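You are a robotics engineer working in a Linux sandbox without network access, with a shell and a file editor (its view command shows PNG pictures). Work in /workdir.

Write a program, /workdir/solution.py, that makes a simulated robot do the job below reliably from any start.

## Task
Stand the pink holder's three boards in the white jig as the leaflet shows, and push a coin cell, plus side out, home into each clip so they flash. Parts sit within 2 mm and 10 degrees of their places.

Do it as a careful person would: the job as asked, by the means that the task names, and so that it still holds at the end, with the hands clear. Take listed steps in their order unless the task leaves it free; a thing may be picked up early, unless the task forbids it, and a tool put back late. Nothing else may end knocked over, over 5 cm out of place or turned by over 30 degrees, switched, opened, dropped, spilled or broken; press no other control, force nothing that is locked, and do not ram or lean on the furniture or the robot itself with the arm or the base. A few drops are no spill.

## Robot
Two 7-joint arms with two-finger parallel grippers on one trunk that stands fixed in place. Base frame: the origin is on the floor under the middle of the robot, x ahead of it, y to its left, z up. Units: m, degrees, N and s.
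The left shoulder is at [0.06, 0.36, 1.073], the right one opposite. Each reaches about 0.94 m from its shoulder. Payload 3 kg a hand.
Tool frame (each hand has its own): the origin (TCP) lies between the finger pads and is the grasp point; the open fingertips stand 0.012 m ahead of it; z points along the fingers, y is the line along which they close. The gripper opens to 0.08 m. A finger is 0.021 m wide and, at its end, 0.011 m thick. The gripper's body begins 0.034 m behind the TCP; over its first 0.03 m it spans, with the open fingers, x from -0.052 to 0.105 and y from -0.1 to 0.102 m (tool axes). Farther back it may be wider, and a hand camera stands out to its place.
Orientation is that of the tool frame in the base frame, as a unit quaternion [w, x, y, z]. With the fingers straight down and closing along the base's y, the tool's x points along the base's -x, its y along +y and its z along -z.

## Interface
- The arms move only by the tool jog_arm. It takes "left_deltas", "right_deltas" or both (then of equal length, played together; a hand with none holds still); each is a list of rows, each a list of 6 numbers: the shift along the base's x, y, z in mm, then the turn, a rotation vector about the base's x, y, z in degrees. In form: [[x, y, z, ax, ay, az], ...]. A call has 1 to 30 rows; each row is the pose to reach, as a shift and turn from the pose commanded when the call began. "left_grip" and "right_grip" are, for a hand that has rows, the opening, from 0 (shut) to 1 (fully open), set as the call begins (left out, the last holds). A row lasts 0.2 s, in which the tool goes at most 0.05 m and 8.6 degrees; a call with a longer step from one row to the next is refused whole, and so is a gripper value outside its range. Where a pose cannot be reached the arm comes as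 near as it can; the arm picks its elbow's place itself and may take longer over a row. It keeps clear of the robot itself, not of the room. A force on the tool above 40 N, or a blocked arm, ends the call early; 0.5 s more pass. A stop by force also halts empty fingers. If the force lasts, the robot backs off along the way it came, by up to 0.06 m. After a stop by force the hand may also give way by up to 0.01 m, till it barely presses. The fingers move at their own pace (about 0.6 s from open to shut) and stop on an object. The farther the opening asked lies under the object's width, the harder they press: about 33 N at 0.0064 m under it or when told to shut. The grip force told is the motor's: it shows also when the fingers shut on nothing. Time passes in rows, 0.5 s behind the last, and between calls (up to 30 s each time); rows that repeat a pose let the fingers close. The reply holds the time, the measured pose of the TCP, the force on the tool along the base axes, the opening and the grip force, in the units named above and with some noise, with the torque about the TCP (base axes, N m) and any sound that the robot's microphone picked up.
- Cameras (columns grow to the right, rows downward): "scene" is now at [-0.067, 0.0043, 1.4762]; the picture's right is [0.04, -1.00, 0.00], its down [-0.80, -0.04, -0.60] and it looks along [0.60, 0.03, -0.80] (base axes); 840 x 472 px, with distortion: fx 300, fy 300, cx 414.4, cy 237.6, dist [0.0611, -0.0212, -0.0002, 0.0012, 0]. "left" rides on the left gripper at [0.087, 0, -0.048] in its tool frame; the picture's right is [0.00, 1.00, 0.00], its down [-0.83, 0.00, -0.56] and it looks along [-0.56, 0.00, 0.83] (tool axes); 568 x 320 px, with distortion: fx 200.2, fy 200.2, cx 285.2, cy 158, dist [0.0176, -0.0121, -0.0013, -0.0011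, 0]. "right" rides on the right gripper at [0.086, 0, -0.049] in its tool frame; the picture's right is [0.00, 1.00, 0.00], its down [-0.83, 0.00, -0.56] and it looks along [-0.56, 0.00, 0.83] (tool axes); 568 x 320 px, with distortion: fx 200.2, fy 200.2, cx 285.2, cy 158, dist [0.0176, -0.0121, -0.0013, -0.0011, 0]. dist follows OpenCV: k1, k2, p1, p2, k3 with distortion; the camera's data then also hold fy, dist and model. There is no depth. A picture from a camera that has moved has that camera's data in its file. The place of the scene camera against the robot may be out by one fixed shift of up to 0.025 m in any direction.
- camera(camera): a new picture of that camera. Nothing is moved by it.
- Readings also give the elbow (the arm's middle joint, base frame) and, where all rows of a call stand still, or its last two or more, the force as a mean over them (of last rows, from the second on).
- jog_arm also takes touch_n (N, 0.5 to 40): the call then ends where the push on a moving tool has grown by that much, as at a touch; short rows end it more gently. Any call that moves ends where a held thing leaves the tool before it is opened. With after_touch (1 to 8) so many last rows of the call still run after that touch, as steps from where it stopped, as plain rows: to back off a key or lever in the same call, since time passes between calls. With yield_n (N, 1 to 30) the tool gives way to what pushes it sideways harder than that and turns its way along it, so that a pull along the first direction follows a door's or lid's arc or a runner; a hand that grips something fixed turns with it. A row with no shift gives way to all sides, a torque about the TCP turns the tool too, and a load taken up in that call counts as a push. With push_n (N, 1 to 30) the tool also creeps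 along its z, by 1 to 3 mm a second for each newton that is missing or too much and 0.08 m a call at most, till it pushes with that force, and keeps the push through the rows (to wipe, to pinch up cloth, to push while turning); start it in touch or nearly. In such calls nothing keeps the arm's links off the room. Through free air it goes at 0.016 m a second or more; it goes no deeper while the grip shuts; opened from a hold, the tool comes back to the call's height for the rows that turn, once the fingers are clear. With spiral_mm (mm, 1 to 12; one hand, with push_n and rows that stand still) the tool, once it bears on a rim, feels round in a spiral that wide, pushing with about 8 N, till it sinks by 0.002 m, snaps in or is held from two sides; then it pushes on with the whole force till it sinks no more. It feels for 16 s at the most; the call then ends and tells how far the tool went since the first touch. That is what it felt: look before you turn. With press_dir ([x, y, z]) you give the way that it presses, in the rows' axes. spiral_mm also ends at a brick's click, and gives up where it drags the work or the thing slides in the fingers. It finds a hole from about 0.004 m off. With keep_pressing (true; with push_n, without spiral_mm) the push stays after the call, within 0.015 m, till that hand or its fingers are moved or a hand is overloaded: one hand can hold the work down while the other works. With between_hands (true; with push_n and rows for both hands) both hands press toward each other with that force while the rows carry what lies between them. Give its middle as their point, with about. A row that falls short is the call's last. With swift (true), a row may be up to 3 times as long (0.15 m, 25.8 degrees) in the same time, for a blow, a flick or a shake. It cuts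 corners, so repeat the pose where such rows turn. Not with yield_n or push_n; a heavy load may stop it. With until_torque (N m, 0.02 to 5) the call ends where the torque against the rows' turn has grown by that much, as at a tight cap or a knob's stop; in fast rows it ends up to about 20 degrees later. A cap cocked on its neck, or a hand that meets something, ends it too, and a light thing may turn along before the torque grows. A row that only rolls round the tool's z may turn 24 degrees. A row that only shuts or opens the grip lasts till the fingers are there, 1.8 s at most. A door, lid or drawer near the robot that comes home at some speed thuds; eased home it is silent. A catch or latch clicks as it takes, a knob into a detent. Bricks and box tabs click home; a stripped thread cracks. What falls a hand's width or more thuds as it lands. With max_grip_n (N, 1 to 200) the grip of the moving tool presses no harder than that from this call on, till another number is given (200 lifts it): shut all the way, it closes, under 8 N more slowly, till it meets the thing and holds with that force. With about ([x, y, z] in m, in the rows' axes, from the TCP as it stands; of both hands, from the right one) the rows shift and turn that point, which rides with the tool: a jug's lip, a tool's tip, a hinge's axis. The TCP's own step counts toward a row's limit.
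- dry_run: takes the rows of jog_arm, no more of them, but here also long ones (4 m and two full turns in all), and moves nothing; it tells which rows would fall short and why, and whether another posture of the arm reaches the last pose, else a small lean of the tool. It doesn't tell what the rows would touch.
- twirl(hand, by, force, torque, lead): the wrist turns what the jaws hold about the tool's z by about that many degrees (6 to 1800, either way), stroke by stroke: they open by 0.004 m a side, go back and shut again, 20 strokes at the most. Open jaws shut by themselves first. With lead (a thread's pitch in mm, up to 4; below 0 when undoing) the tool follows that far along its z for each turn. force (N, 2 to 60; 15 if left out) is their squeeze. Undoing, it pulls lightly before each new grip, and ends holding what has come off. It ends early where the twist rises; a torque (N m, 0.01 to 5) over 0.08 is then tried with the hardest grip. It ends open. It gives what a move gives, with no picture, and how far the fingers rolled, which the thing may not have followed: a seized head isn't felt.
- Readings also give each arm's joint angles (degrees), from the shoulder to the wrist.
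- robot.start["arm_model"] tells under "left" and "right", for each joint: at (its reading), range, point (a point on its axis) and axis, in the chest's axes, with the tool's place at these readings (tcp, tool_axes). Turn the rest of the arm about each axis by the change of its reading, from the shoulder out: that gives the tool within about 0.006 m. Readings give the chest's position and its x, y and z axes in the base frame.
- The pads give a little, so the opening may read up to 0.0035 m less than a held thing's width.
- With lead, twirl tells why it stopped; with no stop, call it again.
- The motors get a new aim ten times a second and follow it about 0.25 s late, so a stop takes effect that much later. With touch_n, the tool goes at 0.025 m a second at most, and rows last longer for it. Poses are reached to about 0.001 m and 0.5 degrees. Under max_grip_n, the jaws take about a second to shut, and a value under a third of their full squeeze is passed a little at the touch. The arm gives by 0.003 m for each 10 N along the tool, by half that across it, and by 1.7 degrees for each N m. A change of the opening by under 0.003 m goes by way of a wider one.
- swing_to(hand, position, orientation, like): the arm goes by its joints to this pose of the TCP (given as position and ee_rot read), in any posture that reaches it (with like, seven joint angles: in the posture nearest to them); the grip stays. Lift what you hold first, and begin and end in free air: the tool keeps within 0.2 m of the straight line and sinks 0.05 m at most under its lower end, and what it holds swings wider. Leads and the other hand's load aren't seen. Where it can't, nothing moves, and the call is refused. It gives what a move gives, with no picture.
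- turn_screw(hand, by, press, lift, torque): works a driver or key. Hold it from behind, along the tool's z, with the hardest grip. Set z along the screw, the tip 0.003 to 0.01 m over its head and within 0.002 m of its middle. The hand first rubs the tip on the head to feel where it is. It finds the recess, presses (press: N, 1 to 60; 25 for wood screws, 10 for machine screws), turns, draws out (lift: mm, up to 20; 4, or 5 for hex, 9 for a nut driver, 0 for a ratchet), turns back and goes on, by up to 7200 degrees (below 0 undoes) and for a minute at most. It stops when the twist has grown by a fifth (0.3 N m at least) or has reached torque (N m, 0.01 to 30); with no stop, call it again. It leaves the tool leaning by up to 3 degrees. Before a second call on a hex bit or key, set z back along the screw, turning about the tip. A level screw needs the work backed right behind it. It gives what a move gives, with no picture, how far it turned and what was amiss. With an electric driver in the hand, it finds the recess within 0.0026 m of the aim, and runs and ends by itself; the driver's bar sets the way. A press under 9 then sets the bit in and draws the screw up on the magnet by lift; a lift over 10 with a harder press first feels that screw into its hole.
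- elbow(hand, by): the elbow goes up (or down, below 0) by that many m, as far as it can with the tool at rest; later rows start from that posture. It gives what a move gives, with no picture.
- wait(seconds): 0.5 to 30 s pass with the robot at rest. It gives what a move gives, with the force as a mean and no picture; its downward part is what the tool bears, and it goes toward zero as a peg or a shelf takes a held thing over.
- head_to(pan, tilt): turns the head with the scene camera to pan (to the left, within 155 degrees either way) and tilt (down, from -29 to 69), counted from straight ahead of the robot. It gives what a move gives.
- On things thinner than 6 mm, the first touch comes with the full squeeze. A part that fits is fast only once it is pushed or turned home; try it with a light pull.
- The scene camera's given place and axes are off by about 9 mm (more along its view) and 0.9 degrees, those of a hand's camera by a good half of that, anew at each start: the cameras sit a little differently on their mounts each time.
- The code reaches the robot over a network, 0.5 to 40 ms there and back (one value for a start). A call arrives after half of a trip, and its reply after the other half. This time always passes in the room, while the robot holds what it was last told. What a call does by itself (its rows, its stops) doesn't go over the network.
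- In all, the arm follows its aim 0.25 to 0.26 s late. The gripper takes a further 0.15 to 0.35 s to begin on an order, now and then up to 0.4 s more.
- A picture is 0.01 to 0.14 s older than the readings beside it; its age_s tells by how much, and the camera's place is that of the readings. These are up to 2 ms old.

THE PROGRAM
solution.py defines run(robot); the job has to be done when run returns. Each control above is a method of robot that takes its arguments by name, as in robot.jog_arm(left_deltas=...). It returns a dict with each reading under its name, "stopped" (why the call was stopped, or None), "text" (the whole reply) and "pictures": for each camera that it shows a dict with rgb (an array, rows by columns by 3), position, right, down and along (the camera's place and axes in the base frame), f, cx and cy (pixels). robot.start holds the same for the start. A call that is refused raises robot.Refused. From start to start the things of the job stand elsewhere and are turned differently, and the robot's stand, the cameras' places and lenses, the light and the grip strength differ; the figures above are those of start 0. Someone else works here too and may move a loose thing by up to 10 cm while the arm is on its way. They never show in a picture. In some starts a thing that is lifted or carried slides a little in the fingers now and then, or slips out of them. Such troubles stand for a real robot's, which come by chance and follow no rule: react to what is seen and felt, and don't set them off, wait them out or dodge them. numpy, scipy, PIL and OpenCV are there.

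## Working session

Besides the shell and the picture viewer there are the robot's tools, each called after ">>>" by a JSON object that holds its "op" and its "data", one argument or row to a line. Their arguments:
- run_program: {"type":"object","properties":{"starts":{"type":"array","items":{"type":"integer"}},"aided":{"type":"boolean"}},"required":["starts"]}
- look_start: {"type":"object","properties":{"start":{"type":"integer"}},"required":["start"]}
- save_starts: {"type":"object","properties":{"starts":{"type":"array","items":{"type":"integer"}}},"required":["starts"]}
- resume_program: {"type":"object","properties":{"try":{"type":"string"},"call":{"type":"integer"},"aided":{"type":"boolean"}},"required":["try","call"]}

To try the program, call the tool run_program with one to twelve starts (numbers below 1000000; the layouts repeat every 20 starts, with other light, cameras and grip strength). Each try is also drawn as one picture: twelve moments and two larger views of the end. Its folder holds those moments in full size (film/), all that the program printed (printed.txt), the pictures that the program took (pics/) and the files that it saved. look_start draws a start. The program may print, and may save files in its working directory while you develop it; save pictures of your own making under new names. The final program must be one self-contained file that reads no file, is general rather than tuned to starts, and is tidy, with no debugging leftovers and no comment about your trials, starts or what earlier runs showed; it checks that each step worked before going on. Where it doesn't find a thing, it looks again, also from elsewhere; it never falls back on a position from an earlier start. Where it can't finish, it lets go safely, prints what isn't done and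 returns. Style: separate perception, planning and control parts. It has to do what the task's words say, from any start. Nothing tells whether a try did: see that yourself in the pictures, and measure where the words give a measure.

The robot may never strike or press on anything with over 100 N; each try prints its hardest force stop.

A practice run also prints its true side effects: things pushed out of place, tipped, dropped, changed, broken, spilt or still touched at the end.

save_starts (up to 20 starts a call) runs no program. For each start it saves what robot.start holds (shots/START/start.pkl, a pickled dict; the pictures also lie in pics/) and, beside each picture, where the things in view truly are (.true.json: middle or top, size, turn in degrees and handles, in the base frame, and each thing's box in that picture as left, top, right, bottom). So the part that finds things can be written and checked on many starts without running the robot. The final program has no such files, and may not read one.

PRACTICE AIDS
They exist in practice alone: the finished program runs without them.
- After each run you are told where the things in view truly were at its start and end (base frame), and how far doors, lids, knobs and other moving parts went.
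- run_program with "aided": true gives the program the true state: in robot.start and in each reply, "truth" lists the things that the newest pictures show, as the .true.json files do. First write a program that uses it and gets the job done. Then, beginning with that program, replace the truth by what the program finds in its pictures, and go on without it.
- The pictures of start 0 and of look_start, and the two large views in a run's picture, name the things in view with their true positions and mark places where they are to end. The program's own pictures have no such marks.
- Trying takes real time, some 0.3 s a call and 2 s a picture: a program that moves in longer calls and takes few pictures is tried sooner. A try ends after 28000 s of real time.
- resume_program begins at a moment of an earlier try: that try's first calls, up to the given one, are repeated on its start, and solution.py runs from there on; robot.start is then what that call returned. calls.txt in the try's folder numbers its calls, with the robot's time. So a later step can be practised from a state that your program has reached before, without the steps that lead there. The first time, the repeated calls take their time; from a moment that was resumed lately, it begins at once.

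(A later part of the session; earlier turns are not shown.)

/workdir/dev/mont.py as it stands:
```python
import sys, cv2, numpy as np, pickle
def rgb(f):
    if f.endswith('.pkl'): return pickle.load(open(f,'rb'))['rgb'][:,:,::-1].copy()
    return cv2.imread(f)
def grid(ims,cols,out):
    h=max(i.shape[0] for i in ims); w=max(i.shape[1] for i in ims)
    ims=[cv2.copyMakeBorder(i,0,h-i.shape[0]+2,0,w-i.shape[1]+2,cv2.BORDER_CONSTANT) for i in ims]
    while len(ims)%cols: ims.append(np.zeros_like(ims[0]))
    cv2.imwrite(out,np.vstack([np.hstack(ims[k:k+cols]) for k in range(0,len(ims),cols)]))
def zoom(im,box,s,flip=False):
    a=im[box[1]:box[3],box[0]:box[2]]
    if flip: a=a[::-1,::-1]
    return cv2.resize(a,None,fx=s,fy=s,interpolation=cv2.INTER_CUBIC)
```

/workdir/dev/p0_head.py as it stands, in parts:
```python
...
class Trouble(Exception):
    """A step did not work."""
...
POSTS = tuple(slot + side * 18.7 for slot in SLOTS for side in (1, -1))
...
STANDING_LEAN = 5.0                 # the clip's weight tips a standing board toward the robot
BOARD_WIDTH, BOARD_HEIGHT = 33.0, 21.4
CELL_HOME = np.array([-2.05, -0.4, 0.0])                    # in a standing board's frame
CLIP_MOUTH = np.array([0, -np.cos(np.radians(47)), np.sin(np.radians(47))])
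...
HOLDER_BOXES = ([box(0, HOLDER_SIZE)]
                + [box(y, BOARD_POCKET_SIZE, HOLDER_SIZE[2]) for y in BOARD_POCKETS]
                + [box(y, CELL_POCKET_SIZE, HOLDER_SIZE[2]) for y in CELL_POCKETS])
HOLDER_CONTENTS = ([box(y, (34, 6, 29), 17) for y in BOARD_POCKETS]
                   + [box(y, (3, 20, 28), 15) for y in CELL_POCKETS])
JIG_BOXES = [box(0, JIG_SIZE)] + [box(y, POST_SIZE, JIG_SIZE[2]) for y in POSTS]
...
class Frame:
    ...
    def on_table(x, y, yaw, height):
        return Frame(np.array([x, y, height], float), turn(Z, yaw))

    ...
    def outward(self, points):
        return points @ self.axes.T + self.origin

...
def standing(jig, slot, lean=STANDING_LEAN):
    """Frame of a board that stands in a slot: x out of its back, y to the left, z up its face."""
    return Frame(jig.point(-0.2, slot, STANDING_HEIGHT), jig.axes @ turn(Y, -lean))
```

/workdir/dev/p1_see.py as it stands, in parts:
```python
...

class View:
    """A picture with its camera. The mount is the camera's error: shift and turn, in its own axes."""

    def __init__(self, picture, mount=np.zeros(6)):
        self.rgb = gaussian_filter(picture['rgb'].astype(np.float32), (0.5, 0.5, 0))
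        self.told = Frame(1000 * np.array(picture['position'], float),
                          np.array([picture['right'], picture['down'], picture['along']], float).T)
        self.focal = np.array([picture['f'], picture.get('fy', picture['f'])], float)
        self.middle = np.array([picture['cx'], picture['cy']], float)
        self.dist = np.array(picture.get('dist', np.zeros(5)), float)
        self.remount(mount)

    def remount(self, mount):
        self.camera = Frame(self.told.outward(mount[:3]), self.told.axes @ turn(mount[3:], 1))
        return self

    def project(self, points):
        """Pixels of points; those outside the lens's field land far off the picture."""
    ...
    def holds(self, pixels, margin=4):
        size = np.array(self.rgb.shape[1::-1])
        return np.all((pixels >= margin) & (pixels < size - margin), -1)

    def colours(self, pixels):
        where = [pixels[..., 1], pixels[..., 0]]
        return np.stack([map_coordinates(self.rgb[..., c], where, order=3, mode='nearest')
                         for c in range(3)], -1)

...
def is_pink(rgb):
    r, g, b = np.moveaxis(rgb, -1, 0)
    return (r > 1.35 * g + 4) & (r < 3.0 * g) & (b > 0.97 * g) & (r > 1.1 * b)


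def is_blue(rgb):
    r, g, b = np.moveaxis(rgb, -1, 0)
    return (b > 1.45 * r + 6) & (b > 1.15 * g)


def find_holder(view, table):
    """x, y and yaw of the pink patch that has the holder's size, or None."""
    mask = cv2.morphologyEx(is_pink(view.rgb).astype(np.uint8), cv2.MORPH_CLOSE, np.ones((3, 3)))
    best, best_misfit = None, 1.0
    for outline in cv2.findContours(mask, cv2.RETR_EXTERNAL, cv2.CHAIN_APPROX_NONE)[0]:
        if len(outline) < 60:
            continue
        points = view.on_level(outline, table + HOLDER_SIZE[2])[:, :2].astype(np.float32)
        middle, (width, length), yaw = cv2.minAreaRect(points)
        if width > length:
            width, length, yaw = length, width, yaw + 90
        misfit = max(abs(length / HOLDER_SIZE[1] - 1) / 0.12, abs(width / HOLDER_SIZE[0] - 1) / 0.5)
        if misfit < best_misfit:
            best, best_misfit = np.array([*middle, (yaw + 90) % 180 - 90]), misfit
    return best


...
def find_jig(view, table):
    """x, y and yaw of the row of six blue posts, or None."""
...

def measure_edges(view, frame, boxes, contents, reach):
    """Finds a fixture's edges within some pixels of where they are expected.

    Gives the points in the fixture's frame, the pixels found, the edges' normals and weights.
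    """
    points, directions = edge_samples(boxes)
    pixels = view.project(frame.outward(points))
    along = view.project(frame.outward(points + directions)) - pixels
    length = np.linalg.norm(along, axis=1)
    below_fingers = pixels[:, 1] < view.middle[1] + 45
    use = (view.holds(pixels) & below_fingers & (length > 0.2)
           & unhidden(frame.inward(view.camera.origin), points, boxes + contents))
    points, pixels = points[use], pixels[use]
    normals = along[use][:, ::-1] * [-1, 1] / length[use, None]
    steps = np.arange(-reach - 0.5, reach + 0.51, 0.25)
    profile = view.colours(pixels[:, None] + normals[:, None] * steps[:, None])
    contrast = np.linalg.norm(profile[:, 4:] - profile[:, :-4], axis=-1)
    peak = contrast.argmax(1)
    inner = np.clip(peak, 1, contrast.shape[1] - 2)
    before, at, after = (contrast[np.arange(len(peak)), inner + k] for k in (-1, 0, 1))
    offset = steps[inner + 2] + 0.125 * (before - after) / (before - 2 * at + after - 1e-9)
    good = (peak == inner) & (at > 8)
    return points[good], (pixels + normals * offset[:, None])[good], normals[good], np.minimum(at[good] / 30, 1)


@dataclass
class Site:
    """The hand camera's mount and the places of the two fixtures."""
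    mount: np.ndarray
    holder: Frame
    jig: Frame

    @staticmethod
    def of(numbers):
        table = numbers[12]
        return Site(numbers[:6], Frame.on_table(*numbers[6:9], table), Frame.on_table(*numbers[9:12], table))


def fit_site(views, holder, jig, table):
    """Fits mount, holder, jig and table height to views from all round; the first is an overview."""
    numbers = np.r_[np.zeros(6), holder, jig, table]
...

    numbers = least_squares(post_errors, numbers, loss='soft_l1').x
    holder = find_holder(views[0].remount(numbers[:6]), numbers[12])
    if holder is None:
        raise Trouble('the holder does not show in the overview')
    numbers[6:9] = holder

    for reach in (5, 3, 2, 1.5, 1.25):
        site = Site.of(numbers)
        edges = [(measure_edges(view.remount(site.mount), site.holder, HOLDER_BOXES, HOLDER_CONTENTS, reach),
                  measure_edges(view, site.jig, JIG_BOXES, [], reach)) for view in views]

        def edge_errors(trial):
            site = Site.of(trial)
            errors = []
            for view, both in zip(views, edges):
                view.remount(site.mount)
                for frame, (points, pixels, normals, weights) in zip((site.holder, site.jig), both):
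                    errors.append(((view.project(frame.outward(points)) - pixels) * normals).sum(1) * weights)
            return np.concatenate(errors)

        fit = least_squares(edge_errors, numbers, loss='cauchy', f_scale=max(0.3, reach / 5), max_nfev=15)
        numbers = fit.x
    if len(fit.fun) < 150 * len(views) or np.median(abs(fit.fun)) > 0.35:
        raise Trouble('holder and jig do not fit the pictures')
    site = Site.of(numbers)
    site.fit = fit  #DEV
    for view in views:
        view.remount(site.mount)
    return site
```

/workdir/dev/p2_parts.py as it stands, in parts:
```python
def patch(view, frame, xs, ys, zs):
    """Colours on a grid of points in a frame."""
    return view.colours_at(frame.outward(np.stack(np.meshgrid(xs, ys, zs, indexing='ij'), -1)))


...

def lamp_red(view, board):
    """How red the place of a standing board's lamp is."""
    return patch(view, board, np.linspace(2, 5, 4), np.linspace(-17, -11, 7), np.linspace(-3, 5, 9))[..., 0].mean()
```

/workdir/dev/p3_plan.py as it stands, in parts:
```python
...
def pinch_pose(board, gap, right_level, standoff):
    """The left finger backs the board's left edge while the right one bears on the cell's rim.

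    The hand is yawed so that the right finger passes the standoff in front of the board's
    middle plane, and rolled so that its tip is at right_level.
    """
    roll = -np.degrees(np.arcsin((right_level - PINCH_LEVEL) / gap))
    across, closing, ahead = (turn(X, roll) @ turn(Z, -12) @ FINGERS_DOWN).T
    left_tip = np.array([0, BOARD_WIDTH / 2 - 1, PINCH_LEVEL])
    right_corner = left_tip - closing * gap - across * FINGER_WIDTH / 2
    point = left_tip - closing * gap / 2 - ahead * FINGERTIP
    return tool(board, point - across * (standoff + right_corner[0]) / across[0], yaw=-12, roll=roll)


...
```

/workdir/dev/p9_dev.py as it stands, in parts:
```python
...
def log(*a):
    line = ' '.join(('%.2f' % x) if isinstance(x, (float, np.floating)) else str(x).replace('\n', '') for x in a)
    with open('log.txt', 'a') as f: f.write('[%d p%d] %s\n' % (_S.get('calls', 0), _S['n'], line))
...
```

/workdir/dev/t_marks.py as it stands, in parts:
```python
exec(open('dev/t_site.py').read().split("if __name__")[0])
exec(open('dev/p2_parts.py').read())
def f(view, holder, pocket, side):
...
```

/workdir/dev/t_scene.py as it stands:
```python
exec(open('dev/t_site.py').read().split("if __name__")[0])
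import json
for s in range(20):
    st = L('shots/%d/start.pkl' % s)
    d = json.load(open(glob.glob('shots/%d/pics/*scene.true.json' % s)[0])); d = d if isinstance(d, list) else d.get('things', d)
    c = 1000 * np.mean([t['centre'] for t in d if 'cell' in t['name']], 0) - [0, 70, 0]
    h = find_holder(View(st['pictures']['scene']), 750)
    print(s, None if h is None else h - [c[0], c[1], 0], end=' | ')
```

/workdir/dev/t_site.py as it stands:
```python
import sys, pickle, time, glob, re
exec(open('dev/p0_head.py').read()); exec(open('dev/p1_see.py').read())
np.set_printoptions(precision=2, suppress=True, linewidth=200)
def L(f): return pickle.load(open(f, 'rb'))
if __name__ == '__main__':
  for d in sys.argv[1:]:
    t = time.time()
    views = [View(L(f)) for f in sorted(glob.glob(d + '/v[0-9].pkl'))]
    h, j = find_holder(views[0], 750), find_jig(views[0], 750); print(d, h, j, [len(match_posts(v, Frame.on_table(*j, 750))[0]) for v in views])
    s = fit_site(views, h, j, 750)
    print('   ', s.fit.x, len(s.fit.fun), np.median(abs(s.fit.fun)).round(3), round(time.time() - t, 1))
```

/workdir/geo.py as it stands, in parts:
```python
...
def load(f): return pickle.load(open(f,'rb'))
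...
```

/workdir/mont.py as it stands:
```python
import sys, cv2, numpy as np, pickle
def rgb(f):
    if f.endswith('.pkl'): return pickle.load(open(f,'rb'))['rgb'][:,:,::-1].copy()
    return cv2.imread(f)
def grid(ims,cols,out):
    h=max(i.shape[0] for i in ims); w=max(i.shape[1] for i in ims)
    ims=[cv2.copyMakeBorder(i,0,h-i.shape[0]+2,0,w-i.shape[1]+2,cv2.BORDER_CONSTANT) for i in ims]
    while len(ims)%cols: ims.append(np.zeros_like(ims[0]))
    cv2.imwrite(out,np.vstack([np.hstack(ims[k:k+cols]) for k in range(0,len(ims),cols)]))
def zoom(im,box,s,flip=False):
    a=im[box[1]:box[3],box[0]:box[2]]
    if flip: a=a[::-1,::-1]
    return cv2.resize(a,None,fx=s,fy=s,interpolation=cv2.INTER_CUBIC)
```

```bash
cd /workdir; for s in 15 22 23; do grep -v '!!' runs/050_start$s/log.txt | grep -B5 -A5 stopped | cut -c1-140; echo; done; grep -h stroke runs/0{49,50}_*/log.txt | awk '{print $4,$5}' | sort -n | awk '{b=int($1); n[b]++; s[b]+=$2} END{for(k in n) print k, n[k], s[k]/n[k]}' | sort -n; grep -h home runs/0{49,50}_*/log.txt | sed 's/.*cell., //' | tr '\n' ' '
```

```text
[196 p46] over  cell [-0.1 -0.2 15.1] -90.00 97 20 gap 1.80
[198 p46] in [-0.53 -0.07  0.5 ] [ 0.14  0.45 -0.17]
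[203 p47] rest [('board', [-1.4, 0.8, -0.1], 93), (' cell', [10.5, 0.5, -0.4], 94)]
[206 p47] stroke 30.30 30.00 [-1.4  -0.26  8.45]
[210 p47] stroke 29.40 29.20 [-3.3  -0.52  7.91]
[211 p47] stopped stopped in row 3 (right hand): the force on the tool passed its limit at 40 N (the readings are from after the stop); the 
[214 p47] stroke 27.70 27.50 [-1.71 -0.39  9.23]
[220 p47] stroke 25.40 26.10 [-1.9  -2.77  8.63]
[223 p48] home [('board', [-1.4, 0.8, -0.1], 95), (' cell', [-0.8, 0.9, 0.3], 95)]
[228 p50] lamps [[100.05 144.95] [ 68.23 139.66] [ 41.51 148.24]]

[158 p39] over  cell [ 0.2 -0.4 14.9] -90.00 97 20 gap 1.50
[160 p39] in [-1.15  0.44  0.54] [ 1.02 -0.11  0.1 ]
[165 p40] rest [('board', [-1.4, 0.9, -0.1], 95), (' cell', [9.6, -0.2, -0.2], 96)]
[172 p40] stroke 30.00 29.70 [-1.06  2.15  6.98]
[178 p40] stroke 28.60 28.50 [1.04 2.33 5.61]
[184 p40] stopped stopped in row 10 (right hand): the held thing left the tool; the commanded pose is now the measured one [-3.35 -3.51 18.0
[184 p40] stroke 22.30 21.60 [-3.35 -3.51 18.03]
[187 p41] home [('board', [-1.4, 0.9, -0.1], 95), (' cell', [-0.9, 0.9, 0.4], 95)]
[192 p43] lamps [[113.22  60.83] [116.84  46.27]]
[195 p44] plus 25.00 -1 0.26
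[199 p45] grip  cell [ 0.1 -0.2 14.6] -90.00 91 20 gap 1.80

[103 p30] over  cell [-0.3 -0.4 15.2] -90.00 97 20 gap 2.00
[105 p30] in [-0.18 -1.9   1.76] [-2.22 -6.03  5.89]
[110 p31] rest [('board', [-2.1, 1.1, -0.3], 95), (' cell', [8.7, -0.8, 0.5], 97)]
[113 p31] stroke 29.80 29.10 [-1.2  -0.27  7.1 ]
[118 p31] stroke 27.70 27.30 [-1.31 -0.2   7.71]
[122 p31] stopped stopped in row 8 (right hand): the held thing left the tool; the commanded pose is now the measured one [-3.72 -6.23 16.75
[122 p31] stroke 23.50 20.70 [-3.72 -6.23 16.75]
[125 p32] home [('board', [-2.1, 0.1, -0.3], 95), (' cell', [-1.2, 1.0, 1.0], 95)]
[130 p34] lamps [[136.54  74.19]]
[133 p35] plus 70.00 -1 0.25
[139 p36] grip  cell [-0.   0.5 15. ] -90.00 89 20 gap 1.80

22 2 23.9
23 2 23.4
24 9 25.8556
25 23 26.2174
26 15 26.44
27 17 27.3882
28 21 28.081
29 44 29.3023
30 20 29.93
31 7 30.5714
32 1 31
[-0.9, 0.6, 0.6], 95)] [-0.9, 0.6, 0.6], 95)] [-0.9, 0.6, 0.6], 95)] [-0.7, 0.7, 0.4], 95)] [-0.0, -0.1, 0.5], 95)] [-0.7, 0.7, 0.7], 95)] [-1.3, 1.1, 0.3], 95)] [-1.3, 1.1, 0.3], 95)] [-1.3, 1.1, 0.2], 95)] [-1.3, 1.0, 1.1], 95)] [-0.5, 1.7, 0.9], 95)] [-0.6, 1.7, 0.7], 95)] [-0.7, 0.3, 0.4], 95)] [-0.7, 0.3, 0.5], 95)] [-1.4, 1.0, 0.5], 95)] [-1.1, 1.1, 0.8], 95)] [-1.1, 1.1, 0.8], 95)] [-1.1, 1.1, 0.9], 95)] [-0.8, 0.9, 0.3], 95)] [-0.8, 0.9, 0.3], 95)] [-0.8, 0.9, 0.3], 95)] [-0.2, 1.5, 1.0], 95)] [-1.0, 0.8, 1.0], 95)] [-1.0, 0.8, 0.9], 95)] [-0.9, 1.3, 1.2], 95)] [0.5, 1.2, 1.0], 95)] [0.5, 1.2, 0.9], 95)] [-0.3, 1.9, 0.1], 95)] [-0.3, 1.9, 0.2], 95)] [-1.1, 1.2, 0.3], 95)] [-0.5, 1.5, 0.5], 95)] [0.2, 0.8, 0.6], 95)] [-1.3, 0.8, -0.2], 91)] [-0.9, 0.9, 0.4], 95)] [-0.9, 0.9, 0.4], 95)] [-0.9, 0.9, 0.4], 95)] [-1.2, 1.0, 1.0], 95)] [-1.2, 1.0, 1.0], 95)] [-0.5, 0.2, 1.0], 95)] 
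```

```bash
cd /workdir; grep -h -o "passed its limit at [0-9]* N" runs/*/printed.txt runs/*/log.txt | sort | uniq -c; grep -l "passed its limit" runs/*/printed.txt; sed -n 208,214p runs/050_start15/calls.txt | cut -c1-300; grep -h -B1 -A2 "passed its limit" runs/046_start6/printed.txt runs/043*/printed.txt | cut -c1-200
```

```text
      4 passed its limit at 40 N
      2 passed its limit at 42 N
      2 passed its limit at 58 N
runs/014_start0/printed.txt
runs/043_start0/printed.txt
runs/046_start6/printed.txt
208 374.0 s jog_arm
209 381.1 s jog_arm
210 383.6 s jog_arm
211 385.3 s jog_arm
212 386.4 s jog_arm
213 393.5 s jog_arm
214 396.7 s jog_arm
   rest [('b', [-1.0, -0.1, 1.8], 95), ('c', [9.6, -0.1, 0.2], 96)]
   !! ['stopped in row 8 (right hand): the force on the tool passed its limit at 40 N (the readings are from after the stop); the commanded pose is now the measured one']
   stroke 30.2 [0.5 5.7 1.1] 42.3 [-6.3  0.9  2.3] F [ 0.5  0.6 -0.2] [('b', [0.0, -0.1, 1.8], 95), ('c', [7.5, 2.1, 0.2], 95)]
   stroke 35.5 [1.2 6.5 0.3] 33.0 [0.3 0.9 0.6] F [-1.   7.9  0.4] [('b', [0.0, -0.1, 1.8], 95), ('c', [7.5, 2.1, 0.2], 96)]
--
  down 0.0251 6.9 err [-0.2  4.7 -0.7] F [3.8 9.6 1.5] [('b', [503, 15, 776], 95), ('c', [-1.1, 0.9, -0.2], 95)] 
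stopped stopped in row 4 (right hand): the force on the tool passed its limit at 40 N (the readings are from after the stop); the commanded pose is now the measured one
[('b', [503, 15, 776], 95), ('c', [-1.0, 1.0, 0.8], 95)]
alpha 4 [('b', [503, -40, 776], 95), ('c', [9.4, 0.0, 0.2], 96)]
```

```bash
cd /workdir; cat > dev/t_col.py <<'E'
exec(open('dev/t_site.py').read().split("if __name__")[0])
import os, json
def bal(rgb):
    px=rgb.reshape(-1,3)[::7]; px=px[(px[:,1]>np.percentile(px[:,1],70))&(px.max(1)<250)]
    w=np.median(px/px[:,1:2],0); return rgb/w, w
def grid_(v,fr,xs,ys,z):
    P=np.array([[x,y,z] for x in xs for y in ys]); px=v.project(fr.outward(P)); return px[v.holds(px,2)]
for d in sorted(glob.glob('runs/0[45][09]_*')+glob.glob('runs/046_*')):
    f=d+'/p1.pkl' if os.path.exists(d+'/p1.pkl') else d+'/v0.pkl'
    if not os.path.exists(f) or not os.path.exists(d+'/site.npy') and '12' not in d[-2:]: continue
    p=L(f); c=1000*np.mean([t['centre'] for t in p['truth'] if 'cell' in t['name']],0)
    m=np.load(d+'/site.npy')[:6] if os.path.exists(d+'/site.npy') else np.zeros(6)
    v=View(p,m); fr=Frame.on_table(c[0],c[1]-70,0,750)
    h=find_holder(v,750)
    v.rgb,w=bal(v.rgb)
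    col=v.colours(grid_(v,fr,[-15,15],np.arange(-10,130,5),6.4)); lr=np.log(col[:,0]/col[:,1]); lb=np.log(col[:,2]/col[:,1])
    jg=Frame.on_table(c[0]+95,c[1]-70,0,750); col=v.colours(grid_(v,jg,[-3.5],POSTS,22)); 
    print(d[5:],'w',w[[0,2]],'pink r/g',np.percentile(lr,[5,50,95]),'b/g',np.percentile(lb,[5,50,95]),'blue b/r',np.log(col[:,2]/col[:,0]).min().round(2),np.log(col[:,2]/col[:,1]).min().round(2), None if h is None else h-[c[0],c[1]-70,0])
E
python dev/t_col.py
```

```text
046_start1 w [1.02 1.02] pink r/g [0.36 0.38 0.4 ] b/g [0.05 0.06 0.07] blue b/r 0.83 0.48 [0.27 0.19 0.13]
046_start2 w [0.96 1.08] pink r/g [0.36 0.38 0.39] b/g [0.06 0.07 0.08] blue b/r 0.91 0.49 [-0.15 -0.5  -0.18]
046_start3 w [0.97 1.03] pink r/g [0.38 0.4  0.41] b/g [0.05 0.06 0.07] blue b/r 0.89 0.49 [-0.1  -0.5   0.11]
046_start5 w [1.08 0.98] pink r/g [0.38 0.39 0.4 ] b/g [0.05 0.06 0.07] blue b/r 0.85 0.46 [-0.56 -0.13  0.02]
046_start6 w [1.03 1.02] pink r/g [0.35 0.36 0.37] b/g [0.05 0.05 0.06] blue b/r 0.89 0.49 [-0.16 -0.23  0.15]
046_start7 w [1.03 1.  ] pink r/g [0.36 0.37 0.38] b/g [0.06 0.07 0.07] blue b/r 0.86 0.47 [-0.28  0.27  0.02]
049_start10 w [1.01 1.04] pink r/g [0.36 0.38 0.39] b/g [0.07 0.08 0.09] blue b/r 0.89 0.49 [-0.47  0.41 -0.02]
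049_start11 w [0.99 1.  ] pink r/g [0.36 0.37 0.39] b/g [0.05 0.06 0.07] blue b/r 0.86 0.46 [-0.37  0.18  0.18]
049_start4 w [1.06 0.93] pink r/g [0.35 0.36 0.37] b/g [0.08 0.09 0.11] blue b/r 0.94 0.52 [-0.7  -0.26  0.01]
049_start9 w [1.03 0.99] pink r/g [0.34 0.36 0.38] b/g [0.04 0.05 0.07] blue b/r 0.81 0.47 [-0.43  0.08 -0.13]
050_start12 w [0.95 1.02] pink r/g [0.35 0.36 0.38] b/g [0.09 0.1  0.11] blue b/r 0.0 0.01 None
050_start13 w [1.01 1.02] pink r/g [0.35 0.37 0.38] b/g [0.05 0.06 0.07] blue b/r 0.83 0.46 [-0.51 -0.37 -0.02]
050_start14 w [1.04 1.  ] pink r/g [0.36 0.37 0.38] b/g [0.05 0.06 0.07] blue b/r 0.83 0.46 [-0.21 -0.32  0.1 ]
050_start15 w [0.98 1.04] pink r/g [0.34 0.36 0.37] b/g [0.05 0.06 0.07] blue b/r 0.81 0.45 [-0.79  0.04 -0.09]
050_start16 w [1.   1.04] pink r/g [0.33 0.35 0.37] b/g [0.05 0.06 0.06] blue b/r 0.84 0.46 [-0.22  0.4   0.05]
050_start17 w [0.96 1.01] pink r/g [0.36 0.38 0.39] b/g [0.05 0.06 0.07] blue b/r 0.81 0.47 [-0.32  0.1  -0.07]
050_start18 w [0.99 1.06] pink r/g [0.34 0.36 0.38] b/g [0.05 0.06 0.06] blue b/r 0.84 0.45 [-0.75 -0.39 -0.02]
050_start19 w [1.01 0.98] pink r/g [0.33 0.35 0.36] b/g [0.09 0.1  0.11] blue b/r 0.82 0.47 [ 7.96  0.44 -0.22]
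050_start20 w [1.01 1.01] pink r/g [0.37 0.38 0.39] b/g [0.04 0.06 0.07] blue b/r 0.81 0.45 [7.8  0.55 0.37]
050_start21 w [1.   1.01] pink r/g [0.34 0.35 0.37] b/g [0.04 0.05 0.06] blue b/r 0.8 0.44 [-0.29 -0.3   0.05]
050_start22 w [0.96 1.05] pink r/g [0.37 0.39 0.41] b/g [0.06 0.07 0.08] blue b/r 0.95 0.48 [-0.82 -0.27 -0.38]
050_start23 w [0.98 1.01] pink r/g [0.02 0.3  0.41] b/g [0.02 0.06 0.08] blue b/r -0.05 -0.04 [ 11.82 -28.36   0.33]
```

```bash
cd /workdir; python - <<'E'
s=open('dev/p1_see.py').read()
s=s.replace('''class View:
    """A picture''','''def white_balanced(rgb):
    """Takes the colour cast out: the brighter things in the room are grey or white."""
    pixels = rgb.reshape(-1, 3)[::7]
    bright = pixels[pixels[:, 1] >= np.percentile(pixels[:, 1], 70)] + 1
    return rgb / np.median(bright / bright[:, 1:2], axis=0)


class View:
    """A picture''')
s=s.replace("self.rgb = gaussian_filter(picture['rgb'].astype(np.float32), (0.5, 0.5, 0))","self.rgb = white_balanced(gaussian_filter(picture['rgb'].astype(np.float32), (0.5, 0.5, 0)))")
s=s.replace("return (r > 1.35 * g + 4) & (r < 3.0 * g) & (b > 0.97 * g) & (r > 1.1 * b)","return (r > 1.2 * g + 3) & (r < 2.5 * g) & (b > 0.97 * g) & (r > 1.08 * b)")
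s=s.replace("if len(outline) < 60:","if len(outline) < 60 or not view.holds(outline, 1).all():")
s=s.replace('''    if len(fit.fun) < 150 * len(views) or np.median(abs(fit.fun)) > 0.35:
        raise Trouble('holder and jig do not fit the pictures')
    site = Site.of(numbers)
    site.fit = fit  #DEV
    for view in views:
        view.remount(site.mount)
    return site
''','''    site = Site.of(numbers)
    site.fit = fit  #DEV
    site.q = []  #DEV
    for frame, boxes, contents in site.fixtures():
        errors = np.concatenate([edge_errors(view.remount(site.mount), frame,
                                             measure_edges(view, frame, boxes, contents, 3)) for view in views])
        site.q.append((len(errors), np.mean(abs(errors) < 0.5).round(2)))  #DEV
        if len(errors) < 300 or np.mean(abs(errors) < 0.5) < QMIN:
            raise Trouble('holder and jig do not fit the pictures')
    return site
''')
a=s.index("        edges = [(measure_edges"); b=s.index("        numbers = fit.x")
s=s[:a]+'''        edges = [[measure_edges(view.remount(site.mount), *fixture, reach) for fixture in site.fixtures()]
                 for view in views]

        def all_edge_errors(trial):
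            site = Site.of(trial)
            return np.concatenate([edge_errors(view.remount(site.mount), frame, found) * found.weights
                                   for view, both in zip(views, edges)
                                   for frame, found in zip((site.holder, site.jig), both)])

        fit = least_squares(all_edge_errors, numbers, loss='cauchy', f_scale=max(0.3, reach / 5), max_nfev=15)
'''+s[b:]
s=s.replace('''def measure_edges(view, frame, boxes, contents, reach):
    """Finds a fixture's edges within some pixels of where they are expected.

    Gives the points in the fixture's frame, the pixels found, the edges' normals and weights.
    """''','''@dataclass
class Edges:
    points: np.ndarray      # in the fixture's frame
    pixels: np.ndarray      # where they were found
    normals: np.ndarray
    weights: np.ndarray


def measure_edges(view, frame, boxes, contents, reach):
    """Finds a fixture's edges within some pixels of where they are expected."""''')
s=s.replace('''    return points[good], (pixels + normals * offset[:, None])[good], normals[good], np.minimum(at[good] / 30, 1)
''','''    found = pixels + normals * offset[:, None]
    return Edges(points[good], found[good], normals[good], np.minimum(at[good] / 30, 1))


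def edge_errors(view, frame, edges):
    return ((view.project(frame.outward(edges.points)) - edges.pixels) * edges.normals).sum(1)
''')
s=s.replace('''Frame.on_table(*numbers[9:12], table))
''','''Frame.on_table(*numbers[9:12], table))

    def fixtures(self):
        return (self.holder, HOLDER_BOXES, HOLDER_CONTENTS), (self.jig, JIG_BOXES, [])
''')
open('dev/p1_see.py','w').write(s)
E
cat > dev/t_all.py <<'E'
exec(open('dev/t_site.py').read().split("if __name__")[0])
import os
QMIN=0
for d in sys.argv[1:]:
    fs=[d+'/p%d.pkl'%i for i in range(1,10)] if os.path.exists(d+'/p1.pkl') else sorted(glob.glob(d+'/v[0-9].pkl'))
    views=[View(L(f)) for f in fs]
    h,j=find_holder(views[0],750),find_jig(views[0],750)
    if h is None or j is None: print(d,h,j); continue
    s=fit_site(views,h,j,750); print(d[5:],s.fit.x[6:],s.q)
    if d.endswith('21'):
        fh=find_holder
        for off in ([5,0,0],[8,0,0],[-8,0,0],[0,8,0],[0,0,3]):
            find_holder=lambda v,t: fh(v,t)+off
            s=fit_site(views,h,j,750); print('   off',off,s.fit.x[6:],s.q)
        find_holder=fh
E
python dev/t_scene.py; echo; python dev/t_all.py runs/046_start{2,5,6} runs/050_start{12,13,17,19,20,21,22,23} 2>&1 | cut -c1-200
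```

```text
0 [17.15 20.98  0.94] | 1 [ 21.34 -13.7   -0.01] | 2 [-2.13  3.49  0.79] | 3 [-7.56 -8.81  0.28] | 4 [-3.43  6.18  0.39] | 5 [-9.43 22.67  0.63] | 6 [11.21  7.92 -0.5 ] | 7 [15.75 -9.69  0.32] | 8 [3.79 3.7  0.06] | 9 [-7.    0.16  0.37] | 10 [ 9.04 17.13  0.31] | 11 [-1.43 11.02  0.26] | 12 [22.76  5.32  0.79] | 13 [-8.51  0.75 -0.77] | 14 [-9.64 -6.06 -1.33] | 15 [ 1.27 -9.48  0.65] | 16 [-4.45 -3.2   0.54] | 17 [13.92 -8.24  0.7 ] | 18 [-13.57  12.09   0.54] | 19 [27.51 -6.58  0.08] | 
046_start2 [310.04  64.8    0.08 404.93  64.79   0.07 749.86] [(1794, np.float64(0.7)), (1314, np.float64(0.72))]
046_start5 [359.74 114.96   0.01 454.66 114.88   0.1  749.88] [(1656, np.float64(0.76)), (1228, np.float64(0.76))]
046_start6 [310.21 -35.19   0.07 405.16 -35.16   0.06 750.21] [(1866, np.float64(0.7)), (1271, np.float64(0.76))]
runs/050_start12 None [460.06 163.1   -0.64]
050_start13 [309.81  14.7    0.03 404.66  14.68   0.02 750.23] [(1769, np.float64(0.71)), (1174, np.float64(0.77))]
runs/050_start17 None [403.39  61.97  -0.36]
runs/050_start19 None [406.86  63.46   0.22]
runs/050_start20 None [502.73  15.44  -0.44]
050_start21 [410.01  64.9    0.12 504.92  64.98   0.12 750.28] [(1902, np.float64(0.74)), (1272, np.float64(0.79))]
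   off [5, 0, 0] [413.19  64.9    0.13 504.93  65.02   0.14 750.16] [(1410, np.float64(0.59)), (1274, np.float64(0.79))]
   off [8, 0, 0] [415.19  64.9   -0.29 504.94  65.     0.13 750.09] [(1356, np.float64(0.48)), (1272, np.float64(0.79))]
   off [-8, 0, 0] [401.4   64.87   0.15 504.94  65.02   0.14 750.08] [(1043, np.float64(0.57)), (1274, np.float64(0.79))]
   off [0, 8, 0] [410.    69.55   0.09 504.95  64.99   0.09 750.3 ] [(1597, np.float64(0.44)), (1274, np.float64(0.78))]
   off [0, 0, 3] [410.01  64.9    0.12 504.92  64.98   0.12 750.29] [(1902, np.float64(0.74)), (1272, np.float64(0.78))]
050_start22 [309.67  65.19  -0.   404.6   65.07   0.   749.96] [(1749, np.float64(0.72)), (1325, np.float64(0.78))]
runs/050_start23 [320.72  37.8    0.65] None
```

```bash
cd /workdir; cat > dev/t_a.py <<'E'
exec(open('dev/t_site.py').read().split("if __name__")[0])
from mont import grid,rgb
d='runs/050_start23/'
ims=[]
for n in (1,2):
    p=L(d+'p%d.pkl'%n); print(n,p['right_position'],p['position'],p['age_s'])
    v=View(p); print(find_holder(v,750),find_jig(v,750))
    m=rgb(d+'p%d.pkl'%n).copy(); m[is_pink(v.rgb)]=(0,255,0); m[is_blue(v.rgb)]=(0,0,255); ims.append(m[::-1,::-1])
grid(ims,2,'tmp/a.png')
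E
python dev/t_a.py; head -8 runs/050_start23/calls.txt
```

```text
1 [0.5342, -0.2264, 1.043] [-0.07 -0.    1.47] 0.035
[320.72  37.8    0.65] None
2 [0.3839, 0.0364, 0.9294] [0.3  0.04 0.98] 0.021
[311.89  63.53  -0.1 ] [404.2   63.32  -0.46]
1 1.4 s head_to
2 1.4 s camera
3 3.4 s jog_arm
4 5.3 s jog_arm
5 6.9 s jog_arm
6 6.9 s camera
7 8.5 s jog_arm
8 8.5 s camera
```

View /workdir/tmp/a.png

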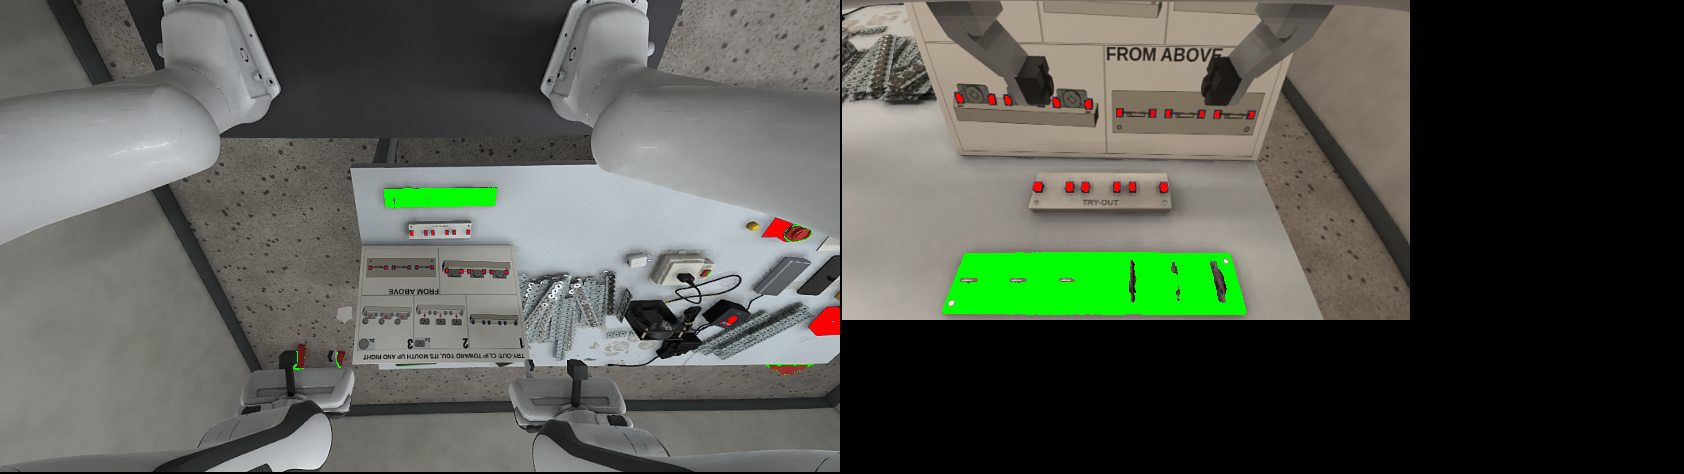

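```bash
cd /workdir; cat > dev/t_stood.py <<'E'
exec(open('dev/t_site.py').read().split("if __name__")[0])
exec(open('dev/p2_parts.py').read())
from mont import grid
def tops(view, board):
    heights=np.arange(5,20,0.25)
    grey=patch(view,board,[0],[-13,-12,-11,11,12,13],heights)[0].mean(-1).reshape(2,3,-1).mean(1)
    light=np.median(patch(view,board,[0],np.linspace(-13,13,9),np.linspace(13,19,5)).mean(-1))
    dark=grey<0.65*light
    return np.array([heights[np.argmin(d)] for d in dark]), (grey[:,:12].mean(1)/light), (grey[:,32:].min(1)/light)
ims=[]
for st in (13,14,15,16,17,18,21,22,23):
    d='runs/050_start%d/'%st; s=Site.of(np.load(d+'site.npy'))
    ns=[int(re.search(r'p(\d+)\]',l).group(1)) for l in open(d+'log.txt') if 'stood' in l]
    o=[]
    for n,y in ((ns[0],56),(ns[1],0),(ns[2],-56),(ns[1],-56)):
        v=View(L(d+'p%d.pkl'%n),s.mount); o+=tops(v,standing(s.jig,y))
        if st in (13,18,22):
          im=patch(v,standing(s.jig,y),[0],np.arange(25,-25,-1/6),np.arange(22,-14,-1/6))[0].transpose(1,0,2)
          im=np.clip(im*200/np.percentile(im,90),0,255).astype(np.uint8)[...,::-1].copy()
          im[int(11.3*6),::4]=(0,255,0); ims.append(im)
    print(st,*o)
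grid(ims,4,'tmp/a.png')
E
python dev/t_stood.py
```

```text
13 [5. 5.] [0.71 0.69] [0.93 0.88] [5. 5.] [0.69 0.68] [0.93 0.94] [5. 5.] [0.73 0.7 ] [0.98 1.03] [7.5 5. ] [0.57 0.89] [0.97 0.9 ]
14 [5. 5.] [0.71 0.66] [0.96 0.94] [5. 5.] [0.7  0.67] [0.91 0.92] [5. 5.] [0.71 0.69] [0.94 0.96] [6.5 5. ] [0.68 0.89] [0.98 0.91]
15 [5. 5.] [0.73 0.64] [0.94 0.95] [5. 5.] [0.73 0.67] [0.92 0.93] [5. 5.] [0.76 0.73] [0.94 0.93] [7. 5.] [0.6  0.88] [0.96 0.86]
16 [6.5 5. ] [0.63 0.61] [0.91 0.92] [5.75 5.  ] [0.68 0.7 ] [0.93 0.88] [5.75 5.  ] [0.65 0.66] [0.9  0.83] [6.75 5.  ] [0.66 0.91] [0.99 0.91]
17 [5.75 5.  ] [0.67 0.66] [0.94 0.91] [6.25 5.  ] [0.65 0.65] [0.93 0.94] [5. 5.] [0.73 0.62] [0.87 0.87] [6.25 5.  ] [0.71 0.93] [0.97 0.93]
18 [11.  11.5] [0.61 0.56] [0.83 0.7 ] [10.5  5. ] [0.59 0.58] [0.82 0.74] [10.75 11.  ] [0.62 0.6 ] [0.78 0.75] [6. 5.] [0.75 0.89] [0.97 0.93]
21 [5. 5.] [0.73 0.73] [0.95 0.94] [5. 5.] [0.69 0.63] [0.91 0.9 ] [5.25 5.  ] [0.67 0.65] [0.96 0.95] [6.75 5.  ] [0.63 0.88] [0.97 0.88]
22 [5. 5.] [0.81 0.82] [0.84 0.45] [5. 5.] [0.74 0.73] [0.99 0.95] [5. 5.] [0.73 0.7 ] [0.88 0.83] [5.5 5. ] [0.87 0.99] [0.98 0.89]
23 [5. 5.] [0.72 0.64] [0.96 0.96] [5. 5.] [0.7  0.65] [0.97 0.93] [5. 5.] [0.72 0.75] [1.01 0.93] [6.5 5. ] [0.71 0.92] [0.92 0.82]
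```

View /workdir/tmp/a.png

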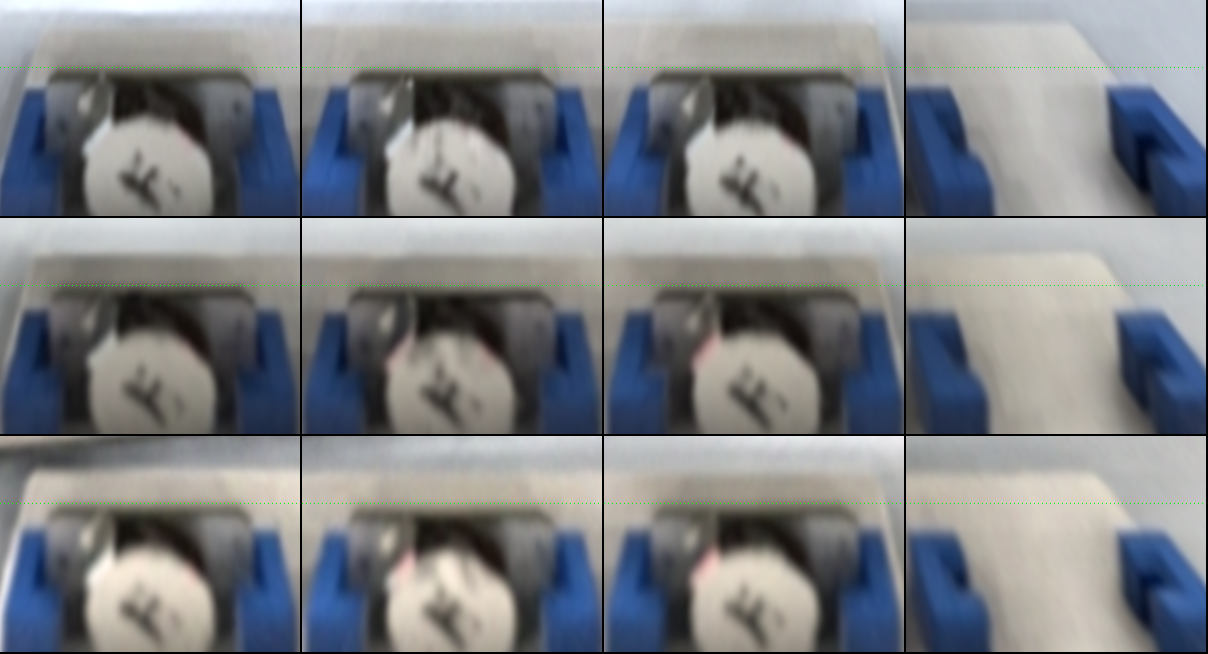

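```bash
cd /workdir; python - <<'E'
s=open('dev/p2_parts.py').read()
s=s.replace('''def lamp_red(''','''def is_seated(view, board):
    """The board's top edge, dark against the jig, lies at the height of a seated board on both sides."""
    heights = np.arange(5, 16, 0.25)
    for side in (-1, 1):
        grey = patch(view, board, 0, side * np.linspace(4, 13, 10), heights)[0].mean((0, 2))
        rise = grey[6:] / grey[:-6] - 1
        log('edge', heights[rise.argmax() + 3], rise.max())  #DEV
        if rise.max() < 0.15 or abs(heights[rise.argmax() + 3] - BOARD_TOP) > 1.3:
            return False
    return True


def lamp_red(''')
open('dev/p2_parts.py','w').write(s)
s=open('dev/p0_head.py').read()
s=s.replace("BOARD_WIDTH, BOARD_HEIGHT = 33.0, 21.4\n","BOARD_LEFT, BOARD_TOP = 16.5, 10.3  # edges of a board, from its middle\n")
open('dev/p0_head.py','w').write(s)
s=open('dev/p3_plan.py').read()
s=s.replace("BOARD_WIDTH / 2 - 1","BOARD_LEFT - 1")
open('dev/p3_plan.py','w').write(s)
E
cat > dev/t_stood.py <<'E'
exec(open('dev/t_site.py').read().split("if __name__")[0])
exec(open('dev/p2_parts.py').read())
def log(t,a,b): print('%.1f %.2f'%(a,b),end=' ')
for st in (13,14,15,16,17,18,21,22,23):
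    d='runs/050_start%d/'%st; s=Site.of(np.load(d+'site.npy'))
    ns=[int(re.search(r'p(\d+)\]',l).group(1)) for l in open(d+'log.txt') if 'stood' in l]
    for n,y in ((ns[0],56),(ns[1],0),(ns[2],-56),(ns[1],-56),(ns[2],0)):
        print(is_seated(View(L(d+'p%d.pkl'%n),s.mount),standing(s.jig,y)),end=' | ')
    print()
E
python dev/t_stood.py;  grep -h " in " runs/0{49,50}_*/log.txt | grep -v stopped| sed 's/.*\] \[/[/' | tr '\n' ' '
```

```text
10.2 0.80 10.2 0.76 True | 10.0 1.12 10.0 1.03 True | 10.0 1.24 10.0 1.14 True | 7.5 0.31 False | 9.8 1.17 10.0 1.08 True | 
10.2 0.75 10.0 0.82 True | 9.8 0.73 9.8 0.87 True | 10.0 0.79 9.8 0.88 True | 6.5 0.26 False | 9.8 1.08 9.8 0.98 True | 
9.5 1.17 9.8 1.46 True | 10.0 1.20 10.0 1.16 True | 10.0 1.23 10.0 0.96 True | 7.0 0.39 False | 9.8 1.18 9.2 1.47 True | 
9.8 1.00 10.0 0.96 True | 10.2 0.88 10.0 1.00 True | 10.0 0.85 10.0 0.74 True | 7.0 0.26 False | 9.8 1.27 9.5 1.40 True | 
10.5 0.89 10.5 1.00 True | 10.5 1.08 10.5 1.41 True | 9.8 0.54 9.8 0.54 True | 6.5 0.24 False | 10.2 1.18 10.2 1.36 True | 
10.2 0.78 10.2 0.56 True | 9.8 1.00 10.0 0.77 True | 10.0 0.75 10.0 0.69 True | 6.2 0.18 False | 9.8 1.07 9.8 1.03 True | 
10.2 1.14 10.0 0.87 True | 10.0 1.27 9.8 1.16 True | 9.8 1.79 9.5 1.53 True | 7.0 0.29 False | 9.5 2.04 9.5 1.61 True | 
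10.2 0.53 10.2 0.60 True | 9.8 0.56 9.5 0.60 True | 10.2 0.46 10.0 0.46 True | 6.0 0.19 False | 9.8 0.86 9.5 0.96 True | 
9.8 1.33 9.8 1.15 True | 10.0 1.12 10.0 0.96 True | 11.2 0.97 11.5 1.04 True | 6.5 0.27 False | 10.2 1.03 10.2 0.98 True | 
[-0.32 -0.38  0.48] [-0.88 -0.06  0.17] [-0.2   0.26 -0.14] [-0.35 -0.06 -0.1 ] [-0.48  0.23 -0.13] [-0.24 -0.54  0.37] [-1.87 -5.2   5.61] [-0.89  0.02  0.02] [-0.2  -0.18  0.23] [-4.47 -7.36  6.63] [ 0.08  0.44 -0.03] [-3.41 -2.89  3.56] [-2.2  -1.44  0.22] [-0.18  0.13  0.07] [-0.92 -1.03  2.16] [-2.14 -3.09  4.57] [-3.11 -7.37  8.64] [-1.47 -1.04  0.94] [-1.62 -2.08  2.42] [-1.7  -0.72 -0.47] [ 0.14  0.45 -0.17] [-2.31 -1.35  1.09] [-0.26 -0.2   0.11] [-0.92 -0.23  0.63] [-2.96 -1.68  1.47] [-1.43 -0.42  0.78] [-2.99 -2.85  3.61] [-0.15  0.07 -0.04] [-2.82 -5.89  6.26] [ 0.2  -0.18  0.08] [-0.95 -0.35  0.75] [-0.4  -0.25  0.24] [-0.79 -0.68  0.48] [-0.2  -0.08  1.03] [ 1.02 -0.11  0.1 ] [-2.71 -0.26  1.06] [-2.22 -6.03  5.89] [-0.63 -0.08 -0.15] [-0.96 -1.39  0.59] 
```

```bash
cd /workdir; sed -i 's/- BOARD_TOP) > 1.3/- BOARD_TOP) > 1.7/' dev/p2_parts.py; python - <<'E'
s=open('dev/p1_see.py').read()
a=s.index("    site.q = []  #DEV")
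s=s[:a]+'''    if min(edge_support(views, site.mount, *fixture) for fixture in site.fixtures()) < 0.45:
        raise Trouble('holder and jig do not fit the pictures')
    return site
'''
s=s.replace('''@dataclass
class Site:''','''def edge_support(views, mount, frame, boxes, contents):
    """The share of a fixture's visible edge points that the pictures show where they should be."""
    edges = [measure_edges(view.remount(mount), frame, boxes, contents, 3) for view in views]
    hits = sum((abs(edge_errors(view, frame, found)) < 0.5).sum() for view, found in zip(views, edges))
    log('support', hits, sum(found.sought for found in edges), hits / sum(found.sought for found in edges))  #DEV
    return hits / max(sum(found.sought for found in edges), 500)


@dataclass
class Site:''')
s=s.replace("    weights: np.ndarray\n","    weights: np.ndarray\n    sought: int             # points looked for, found or not\n")
s=s.replace("np.minimum(at[good] / 30, 1))","np.minimum(at[good] / 30, 1), len(points))")
open('dev/p1_see.py','w').write(s)
E
cat > dev/t_all.py <<'E'
exec(open('dev/t_site.py').read().split("if __name__")[0])
import os
def log(*a): print(*a,end=' ')
for d in sys.argv[1:]:
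    fs=[d+'/p%d.pkl'%i for i in range(1,10)] if os.path.exists(d+'/p1.pkl') else sorted(glob.glob(d+'/v[0-9].pkl'))
    views=[View(L(f)) for f in fs]
    h,j=find_holder(views[0],750),find_jig(views[0],750)
    if h is None or j is None: print(d,h,j); continue
    fh=find_holder
    for off in ([0,0,0],[5,0,0],[8,0,0],[-8,0,0],[0,8,0])[:5 if d.endswith('21') else 1]:
        find_holder=lambda v,t: fh(v,t)+off
        try: s=fit_site(views,h,j,750); print('   off',off,s.fit.x[6:])
        except Trouble as t: print(t)
    find_holder=fh
E
python dev/t_all.py runs/046_start{2,5,6,7} runs/050_start{13,18,21,22} 2>&1 | cut -c1-200
```

```text
support 1261 2293 0.5499345835150458 support 952 1394 0.6829268292682927    off [0, 0, 0] [310.04  64.8    0.08 404.93  64.79   0.07 749.86]
support 1255 2169 0.57860765329645 support 934 1306 0.7151607963246555    off [0, 0, 0] [359.74 114.96   0.01 454.66 114.88   0.1  749.88]
support 1309 2252 0.5812611012433393 support 962 1340 0.7179104477611941    off [0, 0, 0] [310.21 -35.19   0.07 405.16 -35.16   0.06 750.21]
support 1293 2231 0.5795607350963693 support 988 1400 0.7057142857142857    off [0, 0, 0] [310.2  115.41   0.01 405.12 115.34   0.02 750.09]
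support 1263 2137 0.5910154422087038 support 899 1234 0.7285251215559158    off [0, 0, 0] [309.81  14.7    0.03 404.66  14.68   0.02 750.23]
support 1315 2354 0.5586236193712829 support 1043 1422 0.7334739803094233    off [0, 0, 0] [309.52  64.76   0.08 404.49  64.77   0.1  749.84]
support 1409 2271 0.6204315279612506 support 1000 1339 0.7468259895444361    off [0, 0, 0] [410.01  64.9    0.12 504.92  64.98   0.12 750.28]
support 827 2276 0.3633567662565905 support 1008 1339 0.7528005974607916 holder and jig do not fit the pictures
support 645 2279 0.2830188679245283 support 1007 1339 0.7520537714712472 holder and jig do not fit the pictures
support 591 2106 0.28062678062678065 support 1007 1340 0.7514925373134328 holder and jig do not fit the pictures
support 707 2288 0.3090034965034965 support 999 1339 0.7460791635548917 holder and jig do not fit the pictures
support 1265 2351 0.5380689068481497 support 1032 1414 0.7298444130127298    off [0, 0, 0] [309.67  65.19  -0.   404.6   65.07   0.   749.96]
```

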